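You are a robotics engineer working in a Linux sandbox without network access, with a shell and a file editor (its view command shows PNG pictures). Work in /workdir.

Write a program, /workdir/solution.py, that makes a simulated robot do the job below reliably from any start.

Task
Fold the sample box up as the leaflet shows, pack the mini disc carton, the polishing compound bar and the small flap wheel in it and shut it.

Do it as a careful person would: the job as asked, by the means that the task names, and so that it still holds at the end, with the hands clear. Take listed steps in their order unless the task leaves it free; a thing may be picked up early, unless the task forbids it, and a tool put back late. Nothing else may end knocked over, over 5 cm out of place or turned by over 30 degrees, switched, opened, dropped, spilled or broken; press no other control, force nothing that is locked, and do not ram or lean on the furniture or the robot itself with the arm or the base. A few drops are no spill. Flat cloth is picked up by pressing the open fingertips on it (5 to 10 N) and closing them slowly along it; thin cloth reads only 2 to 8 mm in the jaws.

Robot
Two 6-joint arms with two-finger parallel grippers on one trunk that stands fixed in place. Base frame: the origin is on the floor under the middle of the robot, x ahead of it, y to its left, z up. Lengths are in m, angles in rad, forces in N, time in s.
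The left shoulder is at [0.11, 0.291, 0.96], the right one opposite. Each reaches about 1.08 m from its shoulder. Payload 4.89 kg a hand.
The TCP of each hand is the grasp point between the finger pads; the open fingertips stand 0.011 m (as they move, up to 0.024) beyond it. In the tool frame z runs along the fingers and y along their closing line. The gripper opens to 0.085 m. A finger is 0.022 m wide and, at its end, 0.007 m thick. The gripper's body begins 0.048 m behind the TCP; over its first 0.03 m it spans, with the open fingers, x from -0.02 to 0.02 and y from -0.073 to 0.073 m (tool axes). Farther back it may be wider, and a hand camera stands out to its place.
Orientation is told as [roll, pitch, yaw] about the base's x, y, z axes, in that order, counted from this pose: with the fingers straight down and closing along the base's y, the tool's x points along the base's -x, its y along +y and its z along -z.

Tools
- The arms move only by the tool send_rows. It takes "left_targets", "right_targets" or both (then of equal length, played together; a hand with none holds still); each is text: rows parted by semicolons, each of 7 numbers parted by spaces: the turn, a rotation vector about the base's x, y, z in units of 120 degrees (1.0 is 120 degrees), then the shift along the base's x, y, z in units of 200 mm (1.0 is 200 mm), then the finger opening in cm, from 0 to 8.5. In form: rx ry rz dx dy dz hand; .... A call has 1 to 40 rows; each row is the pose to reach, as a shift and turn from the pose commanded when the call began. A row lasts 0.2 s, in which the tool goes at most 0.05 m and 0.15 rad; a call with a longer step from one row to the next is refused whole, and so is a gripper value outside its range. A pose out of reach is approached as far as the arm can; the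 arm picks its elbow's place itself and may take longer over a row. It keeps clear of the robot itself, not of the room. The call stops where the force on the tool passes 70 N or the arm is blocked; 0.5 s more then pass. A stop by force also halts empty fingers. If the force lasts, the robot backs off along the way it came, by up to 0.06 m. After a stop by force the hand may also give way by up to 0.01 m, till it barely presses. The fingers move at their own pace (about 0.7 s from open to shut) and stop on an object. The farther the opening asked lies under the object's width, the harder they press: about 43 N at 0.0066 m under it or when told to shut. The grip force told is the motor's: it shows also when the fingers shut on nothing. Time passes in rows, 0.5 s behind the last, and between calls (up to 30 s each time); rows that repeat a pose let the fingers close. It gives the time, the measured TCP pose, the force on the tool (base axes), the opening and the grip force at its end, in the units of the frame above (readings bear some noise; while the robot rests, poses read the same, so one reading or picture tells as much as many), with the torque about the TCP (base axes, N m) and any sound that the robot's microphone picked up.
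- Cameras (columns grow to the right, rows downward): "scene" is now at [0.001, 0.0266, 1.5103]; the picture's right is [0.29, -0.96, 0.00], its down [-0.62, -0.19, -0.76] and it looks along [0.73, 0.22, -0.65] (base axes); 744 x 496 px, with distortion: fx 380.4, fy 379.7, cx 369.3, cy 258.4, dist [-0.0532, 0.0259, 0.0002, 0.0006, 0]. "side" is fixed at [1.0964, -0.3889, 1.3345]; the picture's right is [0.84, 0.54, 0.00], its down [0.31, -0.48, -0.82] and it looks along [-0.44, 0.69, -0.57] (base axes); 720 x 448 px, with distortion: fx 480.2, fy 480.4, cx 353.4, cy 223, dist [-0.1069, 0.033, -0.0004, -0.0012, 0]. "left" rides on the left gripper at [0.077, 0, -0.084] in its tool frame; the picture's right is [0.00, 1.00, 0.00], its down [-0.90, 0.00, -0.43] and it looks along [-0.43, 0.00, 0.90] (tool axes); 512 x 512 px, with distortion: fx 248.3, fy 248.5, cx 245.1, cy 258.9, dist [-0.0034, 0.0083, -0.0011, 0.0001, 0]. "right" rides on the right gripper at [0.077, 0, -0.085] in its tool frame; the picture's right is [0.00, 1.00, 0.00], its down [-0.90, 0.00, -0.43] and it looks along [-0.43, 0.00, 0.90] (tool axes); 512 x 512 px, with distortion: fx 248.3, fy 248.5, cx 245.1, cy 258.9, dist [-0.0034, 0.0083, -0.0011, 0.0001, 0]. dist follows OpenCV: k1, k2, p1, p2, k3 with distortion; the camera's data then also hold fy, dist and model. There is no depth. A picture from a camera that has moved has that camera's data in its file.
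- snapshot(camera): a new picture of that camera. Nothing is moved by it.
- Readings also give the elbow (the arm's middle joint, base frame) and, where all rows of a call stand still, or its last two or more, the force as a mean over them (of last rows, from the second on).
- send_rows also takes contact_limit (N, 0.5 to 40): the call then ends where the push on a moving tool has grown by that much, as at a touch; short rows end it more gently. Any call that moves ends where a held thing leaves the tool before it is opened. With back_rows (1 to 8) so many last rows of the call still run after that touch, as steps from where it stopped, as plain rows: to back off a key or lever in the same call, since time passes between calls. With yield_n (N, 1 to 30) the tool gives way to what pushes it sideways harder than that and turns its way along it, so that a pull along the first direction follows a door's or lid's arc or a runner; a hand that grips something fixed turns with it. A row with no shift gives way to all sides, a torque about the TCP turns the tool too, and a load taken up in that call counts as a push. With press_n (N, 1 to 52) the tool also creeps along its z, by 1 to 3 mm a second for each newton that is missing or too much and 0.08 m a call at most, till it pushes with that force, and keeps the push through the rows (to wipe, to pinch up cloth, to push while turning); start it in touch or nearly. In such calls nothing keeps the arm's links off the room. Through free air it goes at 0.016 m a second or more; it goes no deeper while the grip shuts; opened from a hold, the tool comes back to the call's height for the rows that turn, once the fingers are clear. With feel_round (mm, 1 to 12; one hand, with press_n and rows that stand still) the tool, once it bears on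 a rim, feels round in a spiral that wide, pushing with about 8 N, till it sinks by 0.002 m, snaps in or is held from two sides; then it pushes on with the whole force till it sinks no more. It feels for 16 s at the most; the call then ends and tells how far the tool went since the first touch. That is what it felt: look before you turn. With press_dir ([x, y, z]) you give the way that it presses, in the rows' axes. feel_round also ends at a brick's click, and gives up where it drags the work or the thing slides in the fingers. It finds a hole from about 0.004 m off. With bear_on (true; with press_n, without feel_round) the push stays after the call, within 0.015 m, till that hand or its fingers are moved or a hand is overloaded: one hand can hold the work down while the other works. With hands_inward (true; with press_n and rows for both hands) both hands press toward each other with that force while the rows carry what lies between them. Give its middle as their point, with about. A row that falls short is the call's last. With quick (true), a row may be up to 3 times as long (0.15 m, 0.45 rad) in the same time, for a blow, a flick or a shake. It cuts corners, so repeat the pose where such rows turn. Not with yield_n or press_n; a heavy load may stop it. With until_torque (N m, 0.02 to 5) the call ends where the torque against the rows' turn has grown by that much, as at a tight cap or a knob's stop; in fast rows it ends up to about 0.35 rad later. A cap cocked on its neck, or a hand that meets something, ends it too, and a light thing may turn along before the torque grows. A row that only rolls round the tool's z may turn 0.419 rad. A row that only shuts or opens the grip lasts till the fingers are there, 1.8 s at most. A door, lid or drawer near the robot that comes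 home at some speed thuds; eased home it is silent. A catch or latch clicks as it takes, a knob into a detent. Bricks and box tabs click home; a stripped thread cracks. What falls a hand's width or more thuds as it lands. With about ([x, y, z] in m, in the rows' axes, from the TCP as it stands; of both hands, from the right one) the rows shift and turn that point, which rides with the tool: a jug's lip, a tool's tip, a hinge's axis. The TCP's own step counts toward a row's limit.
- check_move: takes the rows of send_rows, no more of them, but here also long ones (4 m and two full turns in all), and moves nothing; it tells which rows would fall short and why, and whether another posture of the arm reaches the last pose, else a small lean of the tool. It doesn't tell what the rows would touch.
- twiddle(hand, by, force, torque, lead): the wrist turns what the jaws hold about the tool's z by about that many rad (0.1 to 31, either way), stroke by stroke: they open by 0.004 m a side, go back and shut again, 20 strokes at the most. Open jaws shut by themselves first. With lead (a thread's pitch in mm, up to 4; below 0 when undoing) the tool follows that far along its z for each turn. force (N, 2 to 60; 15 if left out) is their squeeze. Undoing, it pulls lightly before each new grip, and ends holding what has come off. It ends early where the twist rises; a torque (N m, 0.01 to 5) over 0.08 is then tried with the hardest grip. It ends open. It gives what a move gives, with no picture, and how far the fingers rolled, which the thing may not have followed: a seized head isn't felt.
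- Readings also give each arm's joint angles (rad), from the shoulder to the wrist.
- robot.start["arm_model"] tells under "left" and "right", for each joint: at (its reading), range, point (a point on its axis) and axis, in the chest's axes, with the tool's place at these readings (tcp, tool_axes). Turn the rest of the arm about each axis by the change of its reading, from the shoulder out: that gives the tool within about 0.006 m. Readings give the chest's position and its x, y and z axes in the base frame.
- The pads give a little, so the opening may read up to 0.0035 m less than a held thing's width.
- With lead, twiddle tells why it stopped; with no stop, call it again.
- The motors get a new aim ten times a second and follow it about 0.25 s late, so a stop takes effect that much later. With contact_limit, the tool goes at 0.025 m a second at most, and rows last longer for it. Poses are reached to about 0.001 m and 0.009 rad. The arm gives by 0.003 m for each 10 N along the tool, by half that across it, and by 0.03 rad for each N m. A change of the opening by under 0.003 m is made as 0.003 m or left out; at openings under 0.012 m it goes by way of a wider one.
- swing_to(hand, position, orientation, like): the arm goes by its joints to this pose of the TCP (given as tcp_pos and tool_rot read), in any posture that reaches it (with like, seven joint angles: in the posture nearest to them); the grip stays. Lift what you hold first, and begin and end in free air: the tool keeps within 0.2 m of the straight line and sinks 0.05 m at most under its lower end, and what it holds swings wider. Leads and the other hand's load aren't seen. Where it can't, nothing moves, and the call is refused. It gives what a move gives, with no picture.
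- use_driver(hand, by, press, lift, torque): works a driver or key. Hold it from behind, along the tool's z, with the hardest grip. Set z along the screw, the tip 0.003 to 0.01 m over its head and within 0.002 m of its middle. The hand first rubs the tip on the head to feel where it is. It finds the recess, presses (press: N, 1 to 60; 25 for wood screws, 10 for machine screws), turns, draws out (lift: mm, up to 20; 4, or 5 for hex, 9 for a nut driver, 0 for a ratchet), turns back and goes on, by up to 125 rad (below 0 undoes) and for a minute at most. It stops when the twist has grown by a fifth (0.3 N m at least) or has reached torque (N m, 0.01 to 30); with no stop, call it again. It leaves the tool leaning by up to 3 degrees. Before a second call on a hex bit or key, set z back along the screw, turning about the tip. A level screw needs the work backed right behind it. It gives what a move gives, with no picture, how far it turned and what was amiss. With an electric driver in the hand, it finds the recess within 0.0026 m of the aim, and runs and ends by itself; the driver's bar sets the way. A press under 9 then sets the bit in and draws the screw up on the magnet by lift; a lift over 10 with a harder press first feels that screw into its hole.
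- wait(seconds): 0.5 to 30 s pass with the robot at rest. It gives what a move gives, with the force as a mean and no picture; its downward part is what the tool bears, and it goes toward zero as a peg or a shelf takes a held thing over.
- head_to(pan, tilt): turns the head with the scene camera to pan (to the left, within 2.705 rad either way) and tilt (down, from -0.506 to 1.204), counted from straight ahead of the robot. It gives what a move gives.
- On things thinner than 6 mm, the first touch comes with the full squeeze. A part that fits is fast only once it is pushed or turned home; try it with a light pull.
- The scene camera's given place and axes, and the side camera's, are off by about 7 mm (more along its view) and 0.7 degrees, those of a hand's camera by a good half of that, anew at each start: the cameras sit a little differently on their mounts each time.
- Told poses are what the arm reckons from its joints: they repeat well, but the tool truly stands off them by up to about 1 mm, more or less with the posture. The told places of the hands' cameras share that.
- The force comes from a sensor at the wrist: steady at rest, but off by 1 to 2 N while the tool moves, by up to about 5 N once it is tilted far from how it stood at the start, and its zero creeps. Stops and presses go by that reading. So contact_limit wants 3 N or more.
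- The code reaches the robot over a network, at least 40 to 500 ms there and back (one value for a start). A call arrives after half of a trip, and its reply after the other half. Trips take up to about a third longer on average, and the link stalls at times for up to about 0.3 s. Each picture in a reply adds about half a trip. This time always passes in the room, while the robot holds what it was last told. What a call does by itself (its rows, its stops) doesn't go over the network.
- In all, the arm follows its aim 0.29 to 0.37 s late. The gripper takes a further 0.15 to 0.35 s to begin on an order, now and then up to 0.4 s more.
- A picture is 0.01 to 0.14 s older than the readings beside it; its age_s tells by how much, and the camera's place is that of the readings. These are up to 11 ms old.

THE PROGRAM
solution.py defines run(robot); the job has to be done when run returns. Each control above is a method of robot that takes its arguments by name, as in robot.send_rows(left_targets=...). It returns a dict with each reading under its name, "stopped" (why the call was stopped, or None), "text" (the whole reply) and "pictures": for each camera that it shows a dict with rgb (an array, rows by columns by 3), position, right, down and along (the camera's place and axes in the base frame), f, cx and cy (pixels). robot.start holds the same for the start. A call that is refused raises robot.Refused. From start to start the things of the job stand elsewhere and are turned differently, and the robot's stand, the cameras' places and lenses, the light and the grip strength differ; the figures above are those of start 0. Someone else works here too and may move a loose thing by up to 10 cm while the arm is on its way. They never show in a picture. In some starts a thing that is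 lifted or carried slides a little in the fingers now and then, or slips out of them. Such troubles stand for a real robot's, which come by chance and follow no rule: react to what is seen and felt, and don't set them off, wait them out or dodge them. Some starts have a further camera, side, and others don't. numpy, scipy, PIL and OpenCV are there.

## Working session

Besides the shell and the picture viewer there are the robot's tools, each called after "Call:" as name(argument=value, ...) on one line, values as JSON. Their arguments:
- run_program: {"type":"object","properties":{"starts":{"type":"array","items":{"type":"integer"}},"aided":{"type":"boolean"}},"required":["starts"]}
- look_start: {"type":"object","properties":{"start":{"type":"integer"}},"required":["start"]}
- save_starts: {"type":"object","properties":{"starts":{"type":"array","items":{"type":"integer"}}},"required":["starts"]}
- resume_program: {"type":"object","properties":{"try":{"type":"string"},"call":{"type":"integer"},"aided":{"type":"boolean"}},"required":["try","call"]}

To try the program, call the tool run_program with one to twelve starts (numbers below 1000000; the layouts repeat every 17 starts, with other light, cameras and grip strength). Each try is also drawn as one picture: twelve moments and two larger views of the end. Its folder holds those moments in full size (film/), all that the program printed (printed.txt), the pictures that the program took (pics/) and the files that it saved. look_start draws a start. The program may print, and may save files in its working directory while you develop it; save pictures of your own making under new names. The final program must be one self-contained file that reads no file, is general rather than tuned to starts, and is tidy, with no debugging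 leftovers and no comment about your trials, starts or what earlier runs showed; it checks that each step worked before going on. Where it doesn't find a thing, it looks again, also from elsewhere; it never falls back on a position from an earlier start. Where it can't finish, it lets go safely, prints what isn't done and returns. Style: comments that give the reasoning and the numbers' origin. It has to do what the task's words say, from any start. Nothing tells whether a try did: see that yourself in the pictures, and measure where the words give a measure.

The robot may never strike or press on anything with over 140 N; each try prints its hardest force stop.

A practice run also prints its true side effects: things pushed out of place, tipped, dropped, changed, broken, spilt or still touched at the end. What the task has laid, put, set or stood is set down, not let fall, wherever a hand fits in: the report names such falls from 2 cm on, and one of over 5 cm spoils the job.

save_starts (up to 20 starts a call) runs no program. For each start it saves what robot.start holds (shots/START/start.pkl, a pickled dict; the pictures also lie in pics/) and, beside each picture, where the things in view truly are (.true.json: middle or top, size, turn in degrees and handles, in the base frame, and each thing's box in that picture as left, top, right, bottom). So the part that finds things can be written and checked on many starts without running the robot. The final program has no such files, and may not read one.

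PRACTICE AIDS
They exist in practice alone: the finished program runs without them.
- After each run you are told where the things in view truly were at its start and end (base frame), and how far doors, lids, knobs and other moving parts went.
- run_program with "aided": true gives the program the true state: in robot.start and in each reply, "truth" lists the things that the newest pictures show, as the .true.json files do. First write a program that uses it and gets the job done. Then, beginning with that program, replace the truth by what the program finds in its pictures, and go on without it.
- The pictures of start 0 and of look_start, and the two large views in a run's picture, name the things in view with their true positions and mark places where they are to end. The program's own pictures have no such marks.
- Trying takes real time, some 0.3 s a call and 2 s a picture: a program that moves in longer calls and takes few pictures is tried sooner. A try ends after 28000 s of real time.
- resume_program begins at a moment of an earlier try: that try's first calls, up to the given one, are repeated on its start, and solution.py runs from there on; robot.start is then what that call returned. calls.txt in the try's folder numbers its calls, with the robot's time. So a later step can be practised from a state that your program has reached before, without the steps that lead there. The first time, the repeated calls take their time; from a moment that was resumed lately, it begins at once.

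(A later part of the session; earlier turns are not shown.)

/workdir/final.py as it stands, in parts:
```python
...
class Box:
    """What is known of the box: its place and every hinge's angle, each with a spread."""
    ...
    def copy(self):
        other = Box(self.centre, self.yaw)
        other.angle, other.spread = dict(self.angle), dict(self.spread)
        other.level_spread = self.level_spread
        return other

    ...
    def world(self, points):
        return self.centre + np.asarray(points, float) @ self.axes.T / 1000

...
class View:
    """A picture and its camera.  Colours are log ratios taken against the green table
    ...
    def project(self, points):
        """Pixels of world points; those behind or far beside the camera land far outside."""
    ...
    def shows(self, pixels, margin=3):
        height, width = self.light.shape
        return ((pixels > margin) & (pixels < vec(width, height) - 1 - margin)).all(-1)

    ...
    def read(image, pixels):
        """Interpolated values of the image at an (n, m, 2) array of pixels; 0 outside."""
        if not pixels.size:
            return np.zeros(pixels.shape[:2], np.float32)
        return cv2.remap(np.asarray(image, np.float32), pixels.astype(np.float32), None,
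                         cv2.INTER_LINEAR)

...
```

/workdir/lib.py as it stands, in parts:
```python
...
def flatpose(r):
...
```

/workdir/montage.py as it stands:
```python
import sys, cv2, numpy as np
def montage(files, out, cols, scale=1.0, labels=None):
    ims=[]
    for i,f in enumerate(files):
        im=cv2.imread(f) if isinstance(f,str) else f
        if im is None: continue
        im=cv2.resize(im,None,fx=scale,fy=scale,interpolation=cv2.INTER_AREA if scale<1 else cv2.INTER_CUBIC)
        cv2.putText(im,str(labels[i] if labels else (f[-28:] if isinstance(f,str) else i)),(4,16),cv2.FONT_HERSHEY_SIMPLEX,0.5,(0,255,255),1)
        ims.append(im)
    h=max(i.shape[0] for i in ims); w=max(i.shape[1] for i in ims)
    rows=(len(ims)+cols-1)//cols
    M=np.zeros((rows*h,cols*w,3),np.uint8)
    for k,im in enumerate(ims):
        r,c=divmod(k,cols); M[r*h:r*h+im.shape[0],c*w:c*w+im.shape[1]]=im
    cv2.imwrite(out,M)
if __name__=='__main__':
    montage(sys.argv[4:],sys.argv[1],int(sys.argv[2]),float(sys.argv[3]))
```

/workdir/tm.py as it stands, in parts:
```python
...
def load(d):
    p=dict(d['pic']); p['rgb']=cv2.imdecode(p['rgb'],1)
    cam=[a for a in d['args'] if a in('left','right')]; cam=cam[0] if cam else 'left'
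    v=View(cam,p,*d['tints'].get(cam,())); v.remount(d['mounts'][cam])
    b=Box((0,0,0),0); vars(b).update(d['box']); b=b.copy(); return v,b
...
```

```bash
cd /workdir; P=runs/064_start106/pics; python3 montage.py v/a.png 4 0.62 $P/334_right.png $P/337_right.png $P/339_right.png $P/348_right.png $P/355_right.png $P/358_right.png $P/360_right.png $P/366_right.png $P/377_right.png $P/380_right.png $P/382_right.png $P/391_right.png; P=runs/064_start111/pics; python3 montage.py v/b.png 2 0.85 $P/001_scene.png $P/004_scene.png $P/007_scene.png $P/010_scene.png; sed -n 295,386p runs/064_start106/calls.txt | awk '{printf "%s:%s:%s ", $1,$2,substr($4,1,4)}'
```

```text
295:650.4:send 296:653.7:send 297:655.9:send 298:657.0:send 299:660.7:send 300:661.8:send 301:664.4:send 302:664.5:snap 303:665.6:send 304:666.9:send 305:669.5:send 306:670.9:send 307:672.4:send 308:674.1:send 309:674.2:snap 310:676.5:send 311:678.2:send 312:678.3:snap 313:680.5:send 314:680.5:snap 315:682.1:send 316:685.4:send 317:687.6:send 318:689.0:send 319:690.1:send 320:690.1:snap 321:691.4:send 322:692.7:send 323:694.2:send 324:695.5:send 325:696.8:send 326:698.1:send 327:699.4:send 328:700.8:send 329:702.5:send 330:702.6:snap 331:705.0:send 332:706.7:send 333:706.7:snap 334:709.0:send 335:709.1:snap 336:710.6:send 337:713.4:send 338:714.9:send 339:716.3:send 340:717.7:send 341:719.0:send 342:720.4:send 343:721.7:send 344:721.8:snap 345:724.2:send 346:724.3:snap 347:725.8:send 348:728.5:send 349:729.8:send 350:731.2:send 351:732.5:send 352:733.8:send 353:735.2:send 354:736.5:send 355:736.6:snap 356:738.8:send 357:738.9:snap 358:740.5:send 359:743.2:send 360:744.5:send 361:746.0:send 362:747.3:send 363:748.7:send 364:750.0:send 365:751.4:send 366:751.4:snap 367:753.9:send 368:754.0:snap 369:755.5:send 370:758.2:send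 371:759.7:send 372:761.0:send 373:762.4:send 374:763.7:send 375:765.0:send 376:766.4:send 377:766.4:snap 378:768.7:send 379:768.8:snap 380:770.3:send 381:772.9:send 382:774.3:send 383:775.7:send 384:777.1:send 385:778.4:send 386:782.8:send 
```

View /workdir/v/a.png

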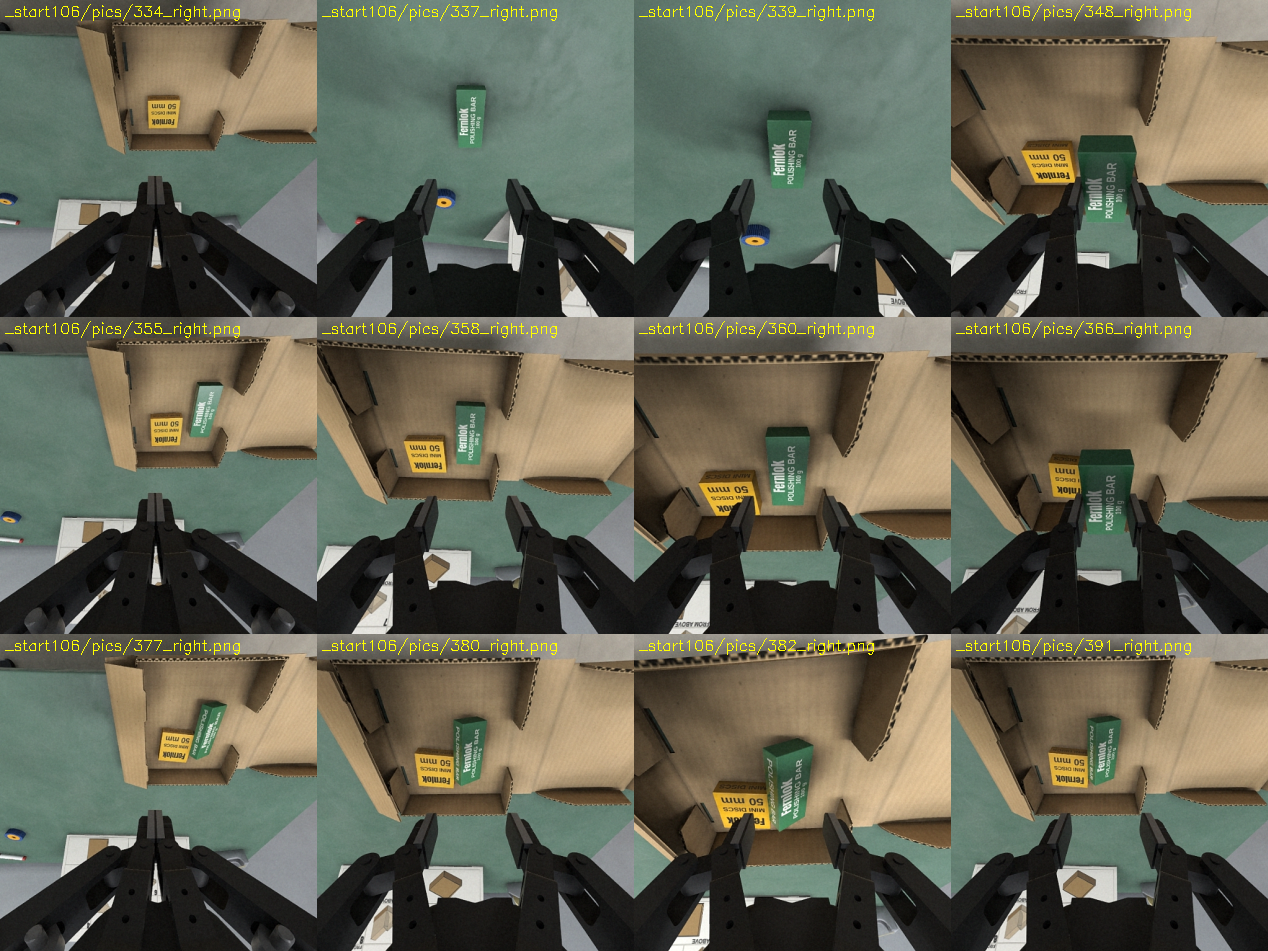

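View /workdir/v/b.png

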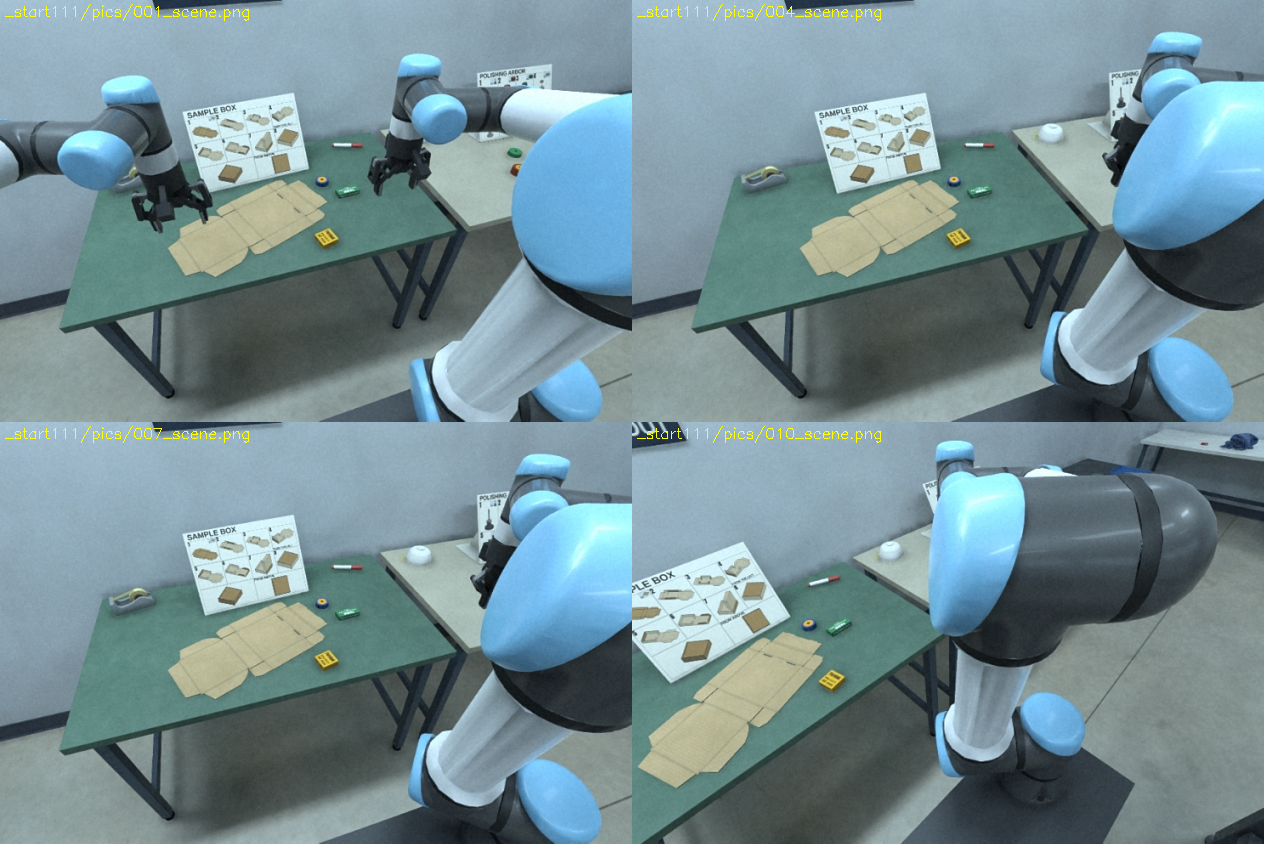

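View /workdir/runs/064_start112/film.png

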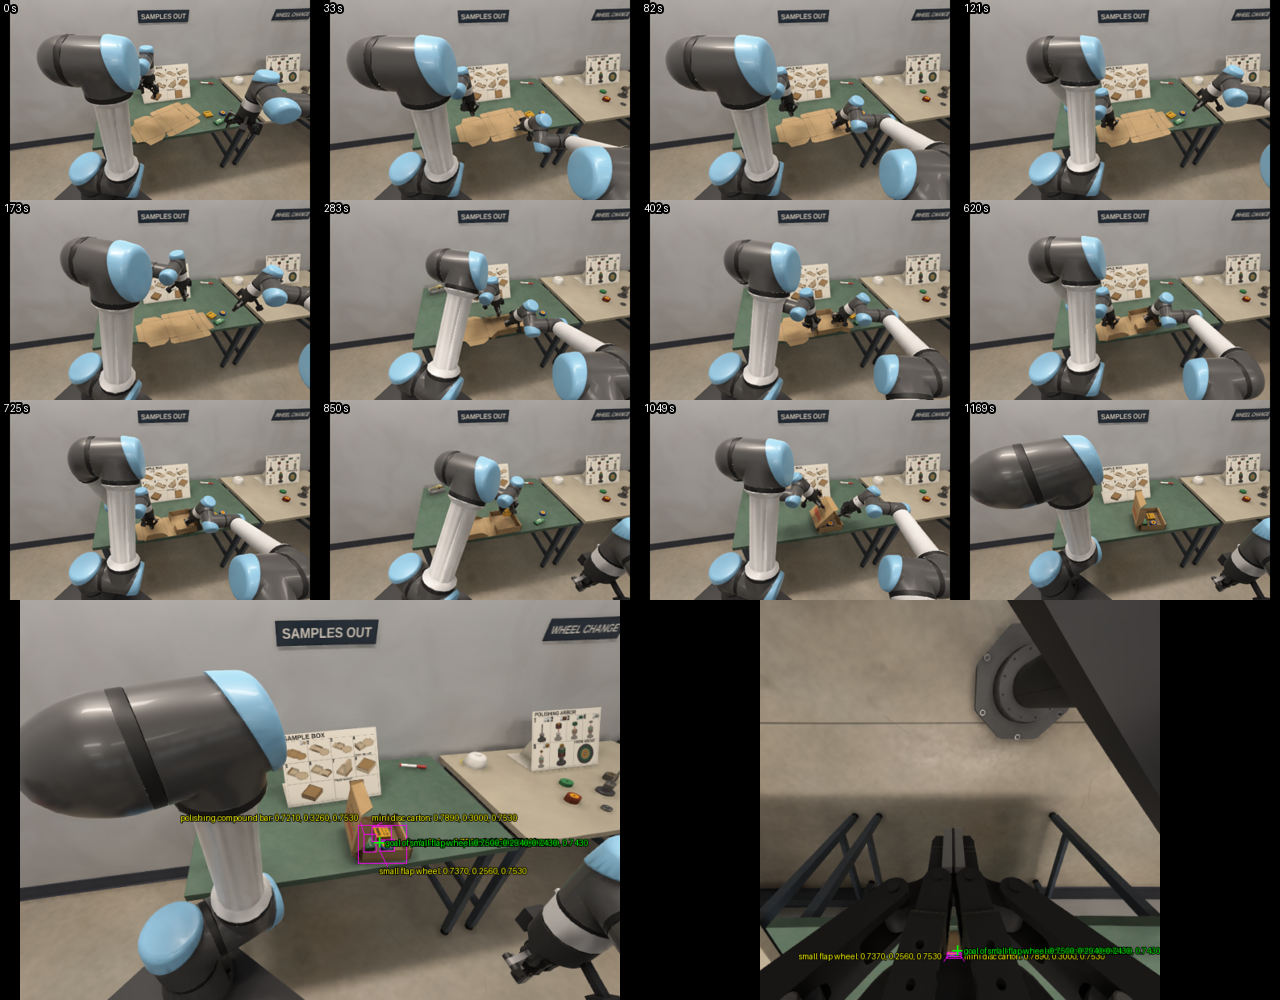

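```bash
cd /workdir; P=runs/064_start112/pics; python3 montage.py v/a.png 4 0.62 $P/391_right.png $P/429_right.png $P/450_left.png $P/470_left.png $P/484_left.png $P/491_left.png $P/494_right.png $P/540_right.png $P/542_right.png $P/579_right.png $P/581_right.png $P/618_right.png
```

```text
(no output)
```

View /workdir/v/a.png

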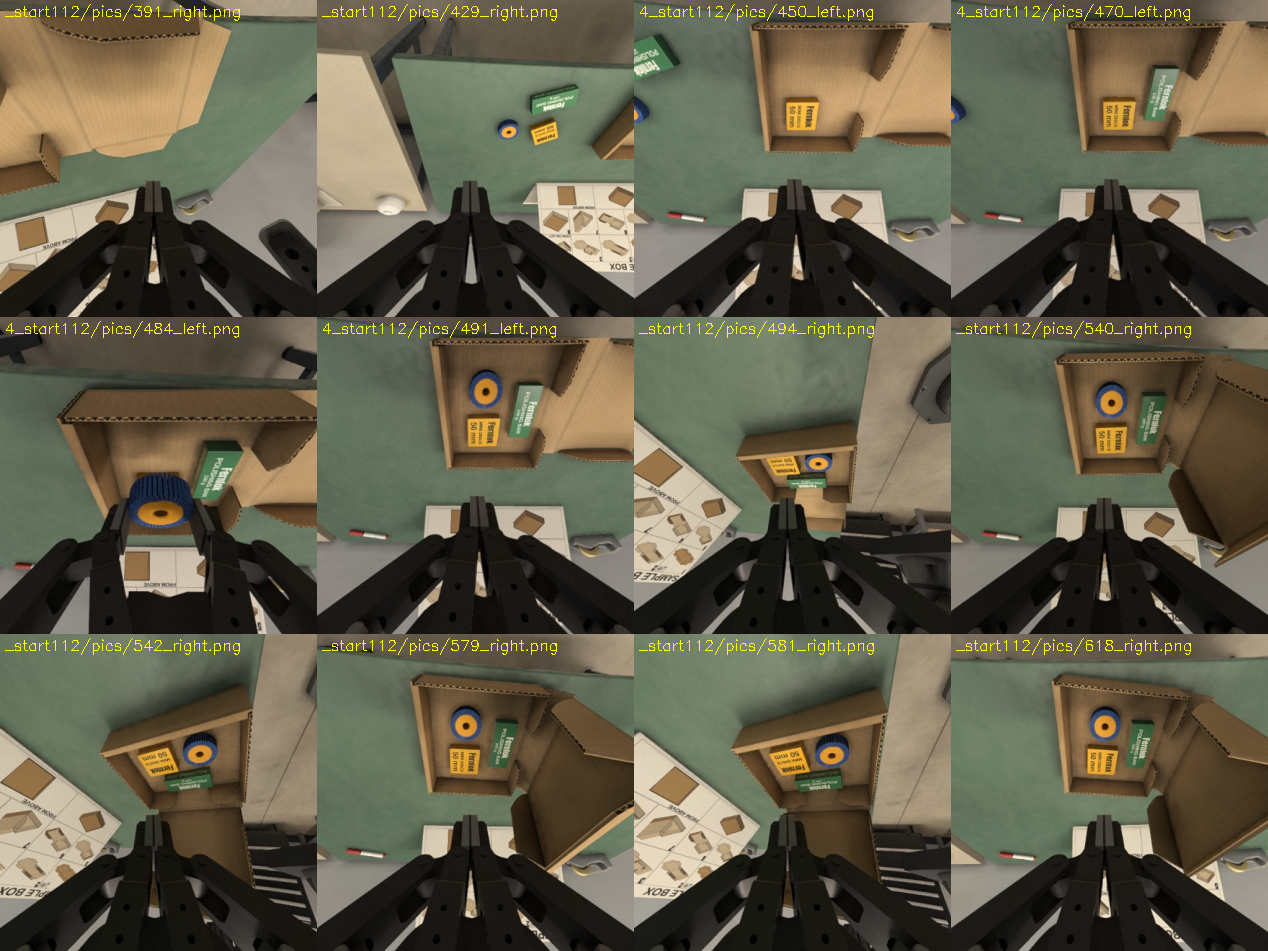

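```bash
cd /workdir; P=runs/064_start106/pics; python3 montage.py v/a.png 4 0.62 $P/179_right.png $P/182_left.png $P/188_right.png $P/205_right.png $P/207_right.png $P/221_right.png $P/230_left.png $P/235_right.png $P/254_right.png $P/257_left.png $P/313_right.png $P/327_right.png; grep -n "wait" runs/064_start106/calls.txt | tr '\n' ';'; sed -n 165,215p runs/064_start106/calls.txt | awk '{printf "%s:%s:%s ", $1,$2,substr($4,1,4)}'; echo; sed -n 165,215p runs/064_start107/calls.txt | awk '{printf "%s:%s:%s ", $1,$2,substr($4,1,4)}'; grep -h "sample box middle" runs/061_start10/*.txt | head -3; tail -3 runs/061_start10/log.txt
```

```text
63:63 137.8 s wait;85:85 190.2 s wait;101:101 230.2 s wait;110:110 257.0 s wait;126:126 297.3 s wait;142:142 338.6 s wait;167:167 386.4 s wait;205:205 469.6 s wait;246:246 559.0 s wait;260:260 592.1 s wait;165:378.7:send 166:379.8:send 167:386.4:wait 168:389.1:send 169:389.1:snap 170:393.5:send 171:393.6:snap 172:395.5:send 173:398.2:send 174:400.5:send 175:402.6:send 176:404.5:send 177:406.1:send 178:407.6:send 179:409.1:send 180:410.6:send 181:413.6:send 182:414.7:send 183:416.0:send 184:416.1:snap 185:418.9:send 186:421.6:send 187:424.4:send 188:425.7:send 189:427.2:send 190:431.0:send 191:432.9:send 192:433.0:snap 193:435.3:send 194:437.7:send 195:440.4:send 196:445.0:send 197:445.1:snap 198:446.9:send 199:449.8:send 200:452.6:send 201:454.3:send 202:455.4:send 203:456.3:send 204:461.0:send 205:469.6:wait 206:472.1:send 207:473.5:send 208:474.8:send 209:474.9:snap 210:479.2:send 211:480.7:send 212:482.7:send 213:487.1:send 214:487.2:snap 215:490.9:send 
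165:414.0:send 166:415.3:send 167:422.0:wait 168:424.9:send 169:425.1:snap 170:429.9:send 171:430.1:snap 172:432.2:send 173:435.3:send 174:437.8:send 175:440.1:send 176:442.2:send 177:444.0:send 178:445.7:send 179:447.5:send 180:449.2:send 181:452.3:send 182:453.6:send 183:455.1:send 184:455.3:snap 185:458.1:send 186:460.8:send 187:462.3:send 188:463.8:send 189:465.3:send 190:468.3:send 191:469.8:send 192:471.5:send 193:475.5:send 194:477.6:send 195:477.9:snap 196:480.3:send 197:482.8:send 198:485.7:send 199:490.3:send 200:490.5:snap 201:492.5:send 202:495.6:send 203:498.5:send 204:500.4:send 205:502.7:send 206:503.8:send 207:508.7:send 208:517.4:wait 209:520.1:send 210:521.6:send 211:523.1:send 212:523.3:snap 213:527.8:send 214:529.5:send 215:531.6:send #400 886s tuck_lid ->   err [-0.7, 0.5, -0.5] 0.1 y0.2 | flap=85 
#402 888s look right ->   err [0.9, 0.7, -0.5] -0.6 y0.1 |  
#403 893s END 
```

View /workdir/v/a.png

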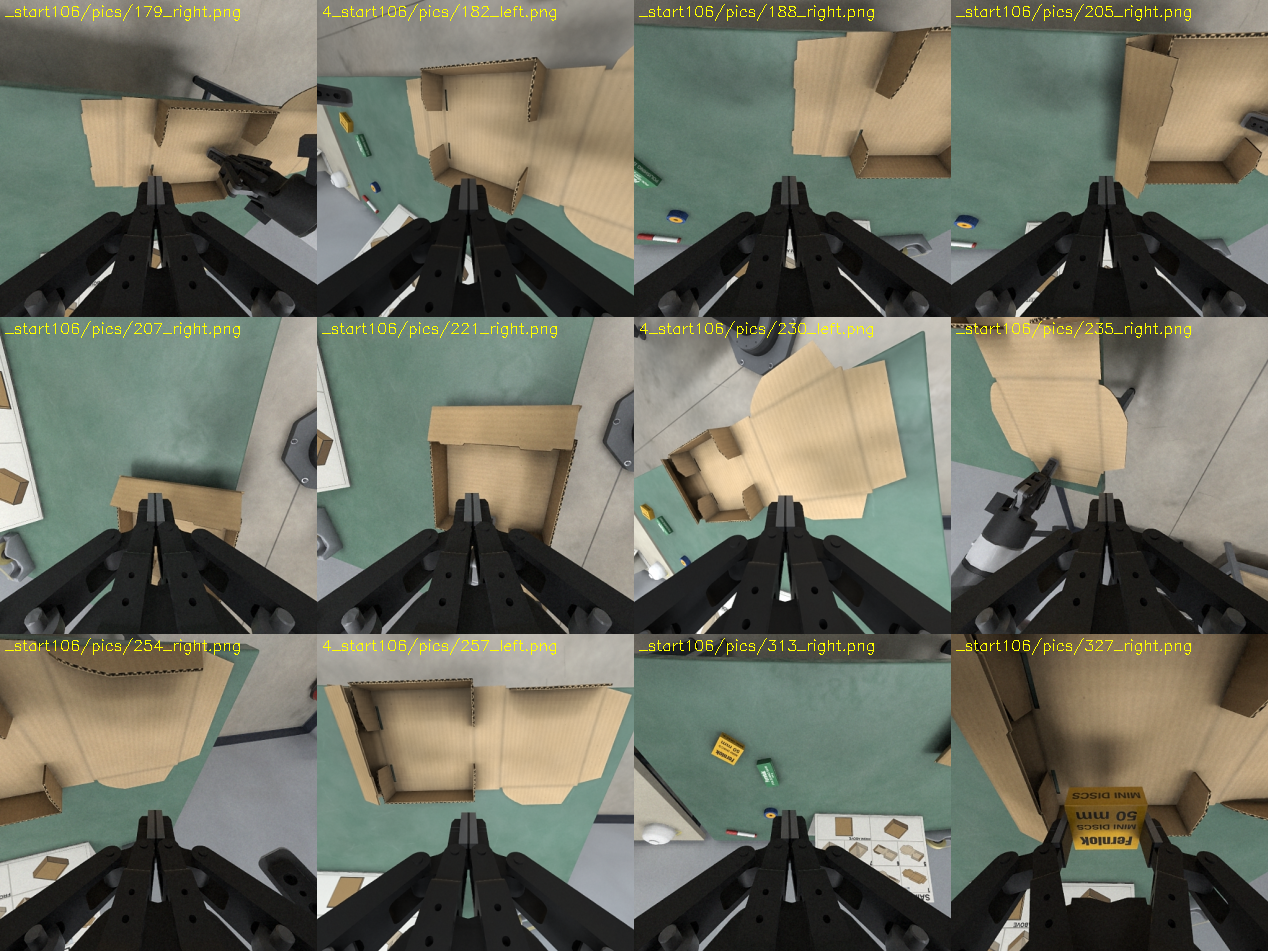

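Call:
save_starts(starts=[111,200,201,202,203,204,205,206,207,208,209,210,211,212,213,214,215,216,217,218])

```text
shots/111: start.pkl, pics/000_scene.true.json, pics/000_right.true.json, pics/000_left.true.json, pics/000_side.true.json
shots/200: start.pkl, pics/000_scene.true.json, pics/000_right.true.json, pics/000_left.true.json, pics/000_side.true.json
shots/201: start.pkl, pics/000_scene.true.json, pics/000_right.true.json, pics/000_left.true.json, pics/000_side.true.json
shots/202: start.pkl, pics/000_scene.true.json, pics/000_right.true.json, pics/000_left.true.json, pics/000_side.true.json
shots/203: start.pkl, pics/000_scene.true.json, pics/000_right.true.json, pics/000_left.true.json, pics/000_side.true.json
shots/204: start.pkl, pics/000_scene.true.json, pics/000_right.true.json, pics/000_left.true.json, pics/000_side.true.json
shots/205: start.pkl, pics/000_scene.true.json, pics/000_right.true.json, pics/000_left.true.json, pics/000_side.true.json
shots/206: start.pkl, pics/000_scene.true.json, pics/000_right.true.json, pics/000_left.true.json, pics/000_side.true.json
shots/207: start.pkl, pics/000_scene.true.json, pics/000_right.true.json, pics/000_left.true.json, pics/000_side.true.json
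shots/208: start.pkl, pics/000_scene.true.json, pics/000_right.true.json, pics/000_left.true.json, pics/000_side.true.json
shots/209: start.pkl, pics/000_scene.true.json, pics/000_right.true.json, pics/000_left.true.json, pics/000_side.true.json
shots/210: start.pkl, pics/000_scene.true.json, pics/000_right.true.json, pics/000_left.true.json, pics/000_side.true.json
shots/211: start.pkl, pics/000_scene.true.json, pics/000_right.true.json, pics/000_left.true.json, pics/000_side.true.json
shots/212: start.pkl, pics/000_scene.true.json, pics/000_right.true.json, pics/000_left.true.json, pics/000_side.true.json
shots/213: start.pkl, pics/000_scene.true.json, pics/000_right.true.json, pics/000_left.true.json, pics/000_side.true.json
shots/214: start.pkl, pics/000_scene.true.json, pics/000_right.true.json, pics/000_left.true.json, pics/000_side.true.json
shots/215: start.pkl, pics/000_scene.true.json, pics/000_right.true.json, pics/000_left.true.json, pics/000_side.true.json
shots/216: start.pkl, pics/000_scene.true.json, pics/000_right.true.json, pics/000_left.true.json, pics/000_side.true.json
shots/217: start.pkl, pics/000_scene.true.json, pics/000_right.true.json, pics/000_left.true.json, pics/000_side.true.json
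shots/218: start.pkl, pics/000_scene.true.json, pics/000_right.true.json, pics/000_left.true.json, pics/000_side.true.json
```

```bash
cd /workdir; ls shots | tr '\n' ' '
```

```text
0 1 10 11 111 12 13 14 15 16 2 200 201 202 203 204 205 206 207 208 209 210 211 212 213 214 215 216 217 218 3 4 5 6 7 8 9 
```

Call:
save_starts(starts=[219,220,221,222,223,224,225,226,227,228,229,230,231,232,233,234,235,236,237,238])

```text
shots/219: start.pkl, pics/000_scene.true.json, pics/000_right.true.json, pics/000_left.true.json, pics/000_side.true.json
shots/220: start.pkl, pics/000_scene.true.json, pics/000_right.true.json, pics/000_left.true.json, pics/000_side.true.json
shots/221: start.pkl, pics/000_scene.true.json, pics/000_right.true.json, pics/000_left.true.json, pics/000_side.true.json
shots/222: start.pkl, pics/000_scene.true.json, pics/000_right.true.json, pics/000_left.true.json, pics/000_side.true.json
shots/223: start.pkl, pics/000_scene.true.json, pics/000_right.true.json, pics/000_left.true.json, pics/000_side.true.json
shots/224: start.pkl, pics/000_scene.true.json, pics/000_right.true.json, pics/000_left.true.json, pics/000_side.true.json
shots/225: start.pkl, pics/000_scene.true.json, pics/000_right.true.json, pics/000_left.true.json, pics/000_side.true.json
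shots/226: start.pkl, pics/000_scene.true.json, pics/000_right.true.json, pics/000_left.true.json, pics/000_side.true.json
shots/227: start.pkl, pics/000_scene.true.json, pics/000_right.true.json, pics/000_left.true.json, pics/000_side.true.json
shots/228: start.pkl, pics/000_scene.true.json, pics/000_right.true.json, pics/000_left.true.json, pics/000_side.true.json
shots/229: start.pkl, pics/000_scene.true.json, pics/000_right.true.json, pics/000_left.true.json, pics/000_side.true.json
shots/230: start.pkl, pics/000_scene.true.json, pics/000_right.true.json, pics/000_left.true.json, pics/000_side.true.json
shots/231: start.pkl, pics/000_scene.true.json, pics/000_right.true.json, pics/000_left.true.json, pics/000_side.true.json
shots/232: start.pkl, pics/000_scene.true.json, pics/000_right.true.json, pics/000_left.true.json, pics/000_side.true.json
shots/233: start.pkl, pics/000_scene.true.json, pics/000_right.true.json, pics/000_left.true.json, pics/000_side.true.json
shots/234: start.pkl, pics/000_scene.true.json, pics/000_right.true.json, pics/000_left.true.json, pics/000_side.true.json
shots/235: start.pkl, pics/000_scene.true.json, pics/000_right.true.json, pics/000_left.true.json, pics/000_side.true.json
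shots/236: start.pkl, pics/000_scene.true.json, pics/000_right.true.json, pics/000_left.true.json, pics/000_side.true.json
shots/237: start.pkl, pics/000_scene.true.json, pics/000_right.true.json, pics/000_left.true.json, pics/000_side.true.json
shots/238: start.pkl, pics/000_scene.true.json, pics/000_right.true.json, pics/000_left.true.json, pics/000_side.true.json
```

Call:
save_starts(starts=[239,240,241,242,243,244,245,246,247,248,249,250,251,252,253,254,255,256,257,258])

```text
shots/239: start.pkl, pics/000_scene.true.json, pics/000_right.true.json, pics/000_left.true.json, pics/000_side.true.json
shots/240: start.pkl, pics/000_scene.true.json, pics/000_right.true.json, pics/000_left.true.json, pics/000_side.true.json
shots/241: start.pkl, pics/000_scene.true.json, pics/000_right.true.json, pics/000_left.true.json, pics/000_side.true.json
shots/242: start.pkl, pics/000_scene.true.json, pics/000_right.true.json, pics/000_left.true.json, pics/000_side.true.json
shots/243: start.pkl, pics/000_scene.true.json, pics/000_right.true.json, pics/000_left.true.json, pics/000_side.true.json
shots/244: start.pkl, pics/000_scene.true.json, pics/000_right.true.json, pics/000_left.true.json, pics/000_side.true.json
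shots/245: start.pkl, pics/000_scene.true.json, pics/000_right.true.json, pics/000_left.true.json, pics/000_side.true.json
shots/246: start.pkl, pics/000_scene.true.json, pics/000_right.true.json, pics/000_left.true.json, pics/000_side.true.json
shots/247: start.pkl, pics/000_scene.true.json, pics/000_right.true.json, pics/000_left.true.json, pics/000_side.true.json
shots/248: start.pkl, pics/000_scene.true.json, pics/000_right.true.json, pics/000_left.true.json, pics/000_side.true.json
shots/249: start.pkl, pics/000_scene.true.json, pics/000_right.true.json, pics/000_left.true.json, pics/000_side.true.json
shots/250: start.pkl, pics/000_scene.true.json, pics/000_right.true.json, pics/000_left.true.json, pics/000_side.true.json
shots/251: start.pkl, pics/000_scene.true.json, pics/000_right.true.json, pics/000_left.true.json, pics/000_side.true.json
shots/252: start.pkl, pics/000_scene.true.json, pics/000_right.true.json, pics/000_left.true.json, pics/000_side.true.json
shots/253: start.pkl, pics/000_scene.true.json, pics/000_right.true.json, pics/000_left.true.json, pics/000_side.true.json
shots/254: start.pkl, pics/000_scene.true.json, pics/000_right.true.json, pics/000_left.true.json, pics/000_side.true.json
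shots/255: start.pkl, pics/000_scene.true.json, pics/000_right.true.json, pics/000_left.true.json, pics/000_side.true.json
shots/256: start.pkl, pics/000_scene.true.json, pics/000_right.true.json, pics/000_left.true.json, pics/000_side.true.json
shots/257: start.pkl, pics/000_scene.true.json, pics/000_right.true.json, pics/000_left.true.json, pics/000_side.true.json
shots/258: start.pkl, pics/000_scene.true.json, pics/000_right.true.json, pics/000_left.true.json, pics/000_side.true.json
```

```bash
cd /workdir; cat > tint.py <<'E'
import sys,glob,pickle,json,os
exec(''.join(open(f).read() for f in sorted(glob.glob('src/?_*.py'))))
from lib import flatpose
def things(i):
    T={}
    for f in glob.glob(f'shots/{i}/pics/*.true.json'):
        d=json.load(open(f))
        for t in (d if isinstance(d,list) else d['things']): T[t['name']]=t
    return T
R=[]
for i in sorted(map(int,os.listdir('shots'))):
    st=pickle.load(open(f'shots/{i}/start.pkl','rb')); c,y=flatpose({'truth':list(things(i).values())}); box=Box(c,np.degrees(y))
    row=[i]
    for cam in('scene','left','right'):
        p=st['pictures'][cam]; v=View(cam,p)
        logs=np.log(cv2.GaussianBlur(p['rgb'].astype(np.float32),(0,0),0.8)+6); red,blue=logs[...,0]-logs[...,1],logs[...,2]-logs[...,1]
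        # card and table samples from the truth
        rng=np.random.default_rng(0)
        card=box.world(np.c_[rng.uniform(-75,75,400),rng.uniform(-180,290,400),np.zeros(400)])
        tab=box.world(np.c_[rng.choice([-1,1],400)*rng.uniform(150,165,400),rng.uniform(-190,300,400),np.zeros(400)])
        out=[]
        for pts in(card,tab):
            px=v.project(pts); px=px[v.shows(px)]
            if len(px)<60: out+= [np.nan]*3; continue
            l=v.read(logs[...,1],px[None])[0]; k=l>np.log(45)
            out+=[np.median(v.read(a,px[None])[0][k]) if k.sum()>40 else np.nan for a in(red,blue,logs[...,1])]
        row+=out+list(v.tint)
    R.append(row)
R=np.array(R); np.save('v/tints.npy',R)
np.set_printoptions(precision=2,suppress=True,linewidth=200)
for k,cam in enumerate(('scene','left','right')):
    a=R[:,1+8*k:9+8*k]
    print(cam,'n',np.isfinite(a[:,3]).sum()); 
    for n,col in zip('cardR cardB cardL tabR tabB tabL'.split(),a.T): print('  ',n,np.nanpercentile(col,[0,5,25,50,75,95,100]))
    print('   card-tab R',np.nanpercentile(a[:,0]-a[:,3],[0,5,50,95,100]),'B',np.nanpercentile(a[:,1]-a[:,4],[0,5,50,95,100]))
    e=np.abs(a[:,6:8]-a[:,3:5]).max(1); print('   bad',[(int(i),round(x,2)) for i,x in zip(R[:,0],e) if x>0.04])
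E
python3 tint.py
```

```text
scene n 77
   cardR [0.   0.08 0.12 0.14 0.16 0.19 0.21]
   cardB [-0.33 -0.32 -0.28 -0.26 -0.23 -0.2  -0.19]
   cardL [5.02 5.08 5.15 5.22 5.27 5.34 5.47]
   tabR [-0.33 -0.26 -0.21 -0.19 -0.16 -0.    0.04]
   tabB [-0.22 -0.19 -0.16 -0.13 -0.11 -0.07 -0.05]
   tabL [4.71 4.76 4.83 4.9  4.97 5.06 5.24]
   card-tab R [0.09 0.13 0.33 0.34 0.35] B [-0.14 -0.14 -0.12 -0.1  -0.09]
   bad [(6, np.float64(0.19)), (13, np.float64(0.09)), (15, np.float64(0.1)), (111, np.float64(0.19)), (202, np.float64(0.23)), (204, np.float64(0.05)), (210, np.float64(0.22)), (213, np.float64(0.07)), (214, np.float64(0.05)), (216, np.float64(0.05)), (227, np.float64(0.06)), (234, np.float64(0.07)), (237, np.float64(0.05)), (250, np.float64(0.23)), (251, np.float64(0.15)), (252, np.float64(0.23)), (254, np.float64(0.23))]
left n 77
   cardR [0.06 0.1  0.12 0.14 0.16 0.19 0.22]
   cardB [-0.34 -0.32 -0.28 -0.26 -0.24 -0.22 -0.18]
   cardL [4.94 5.06 5.13 5.21 5.29 5.35 5.42]
   tabR [-0.28 -0.23 -0.21 -0.18 -0.16 -0.14 -0.1 ]
   tabB [-0.2  -0.18 -0.15 -0.12 -0.1  -0.08 -0.05]
   tabL [4.64 4.74 4.82 4.91 4.99 5.06 5.21]
   card-tab R [0.26 0.31 0.33 0.34 0.34] B [-0.15 -0.15 -0.14 -0.12 -0.12]
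   bad [(13, np.float64(0.09))]
right n 76
   cardR [0.1  0.11 0.13 0.15 0.17 0.19 0.29]
   cardB [-0.37 -0.32 -0.28 -0.26 -0.24 -0.2  -0.18]
   cardL [5.06 5.09 5.15 5.2  5.26 5.34 5.43]
   tabR [-0.24 -0.22 -0.2  -0.18 -0.15 -0.04  0.03]
   tabB [-0.22 -0.19 -0.14 -0.12 -0.1  -0.07 -0.05]
   tabL [4.59 4.74 4.83 4.9  4.97 5.06 5.12]
   card-tab R [0.14 0.21 0.33 0.34 0.35] B [-0.16 -0.15 -0.14 -0.12 -0.12]
   bad [(2, np.float64(0.05)), (12, np.float64(0.2)), (218, np.float64(0.12)), (220, np.float64(0.09)), (233, np.float64(0.18)), (236, np.float64(0.14)), (244, np.float64(0.13)), (250, np.float64(0.07)), (253, np.float64(0.18))]
```

```bash
cd /workdir; cat > pv.py <<'E'
import sys,glob,pickle,json,os,time
exec(''.join(open(f).read() for f in sorted(glob.glob('/workdir/src/?_*.py'))))
def load(f):
    p=json.load(open(f[:-4]+'.json')); p['rgb']=cv2.imread(f)[...,::-1].copy(); return p
E
python3 - <<'E'
exec(open('/workdir/pv.py').read())
np.set_printoptions(precision=3,suppress=True,linewidth=200)
print(list(load('runs/064_start106/pics/005_left.png')))
for d in sorted(glob.glob('runs/064_start*')):
    for cam in('left','right'):
        T=np.array([View(cam,load(f),(9,9)).tint for f in sorted(glob.glob(d+'/pics/*_%s.png'%cam))[1:]])
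        if len(T): print(d[-3:],cam,len(T),'first',T[0],'lo',T[T[:,0]<8].min(0)-T[0],'hi',T[T[:,0]<8].max(0)-T[0],'none',(T[:,0]>8).sum())
E
```

```text
['position', 'right', 'down', 'along', 'f', 'cx', 'cy', 'fy', 'dist', 'model', 'age_s', 'rgb']
102 left 35 first [-0.194 -0.137] lo [-0.007 -0.004] hi [0.032 0.016] none 0
102 right 25 first [-0.19  -0.142] lo [ 0.    -0.002] hi [0.035 0.017] none 0
103 left 26 first [-0.222 -0.079] lo [-0.014 -0.008] hi [0.017 0.008] none 0
103 right 32 first [-0.228 -0.057] lo [-0.007 -0.001] hi [0.012 0.006] none 0
104 left 27 first [-0.173 -0.128] lo [-0.016 -0.012] hi [0.02  0.007] none 0
104 right 37 first [-0.242 -0.123] lo [-0.008 -0.   ] hi [0.031 0.018] none 0
105 left 24 first [-0.174 -0.092] lo [-0.017 -0.011] hi [0.013 0.005] none 0
105 right 36 first [-0.215 -0.134] lo [-0.008  0.   ] hi [0.027 0.018] none 0
106 left 27 first [-0.215 -0.083] lo [-0.014 -0.009] hi [0.017 0.008] none 0
106 right 41 first [-0.217 -0.106] lo [-0.008 -0.003] hi [0.026 0.018] none 0
107 left 24 first [-0.181 -0.129] lo [-0.013 -0.008] hi [0.018 0.008] none 0
107 right 32 first [-0.207 -0.145] lo [-0.009 -0.001] hi [0.026 0.015] none 0
108 left 24 first [-0.24  -0.115] lo [-0.015 -0.012] hi [0.015 0.005] none 0
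108 right 34 first [-0.242 -0.1  ] lo [-0.009 -0.002] hi [0.027 0.018] none 0
109 left 39 first [-0.211 -0.091] lo [-0.004 -0.003] hi [0.039 0.018] none 0
109 right 27 first [-0.197 -0.12 ] lo [-0.007 -0.   ] hi [0.033 0.015] none 0
110 left 27 first [-0.172 -0.133] lo [-0.013 -0.009] hi [0.022 0.011] none 0
110 right 33 first [-0.178 -0.151] lo [-0.012 -0.001] hi [0.026 0.019] none 0
112 left 55 first [-0.136 -0.181] lo [-0.006 -0.005] hi [0.03  0.011] none 0
112 right 25 first [-0.147 -0.211] lo [ 0.    -0.003] hi [0.026 0.007] none 0
113 left 29 first [-0.167 -0.167] lo [-0.01  -0.006] hi [0.031 0.015] none 0
113 right 33 first [-0.159 -0.162] lo [-0.01  -0.001] hi [0.025 0.016] none 0
```

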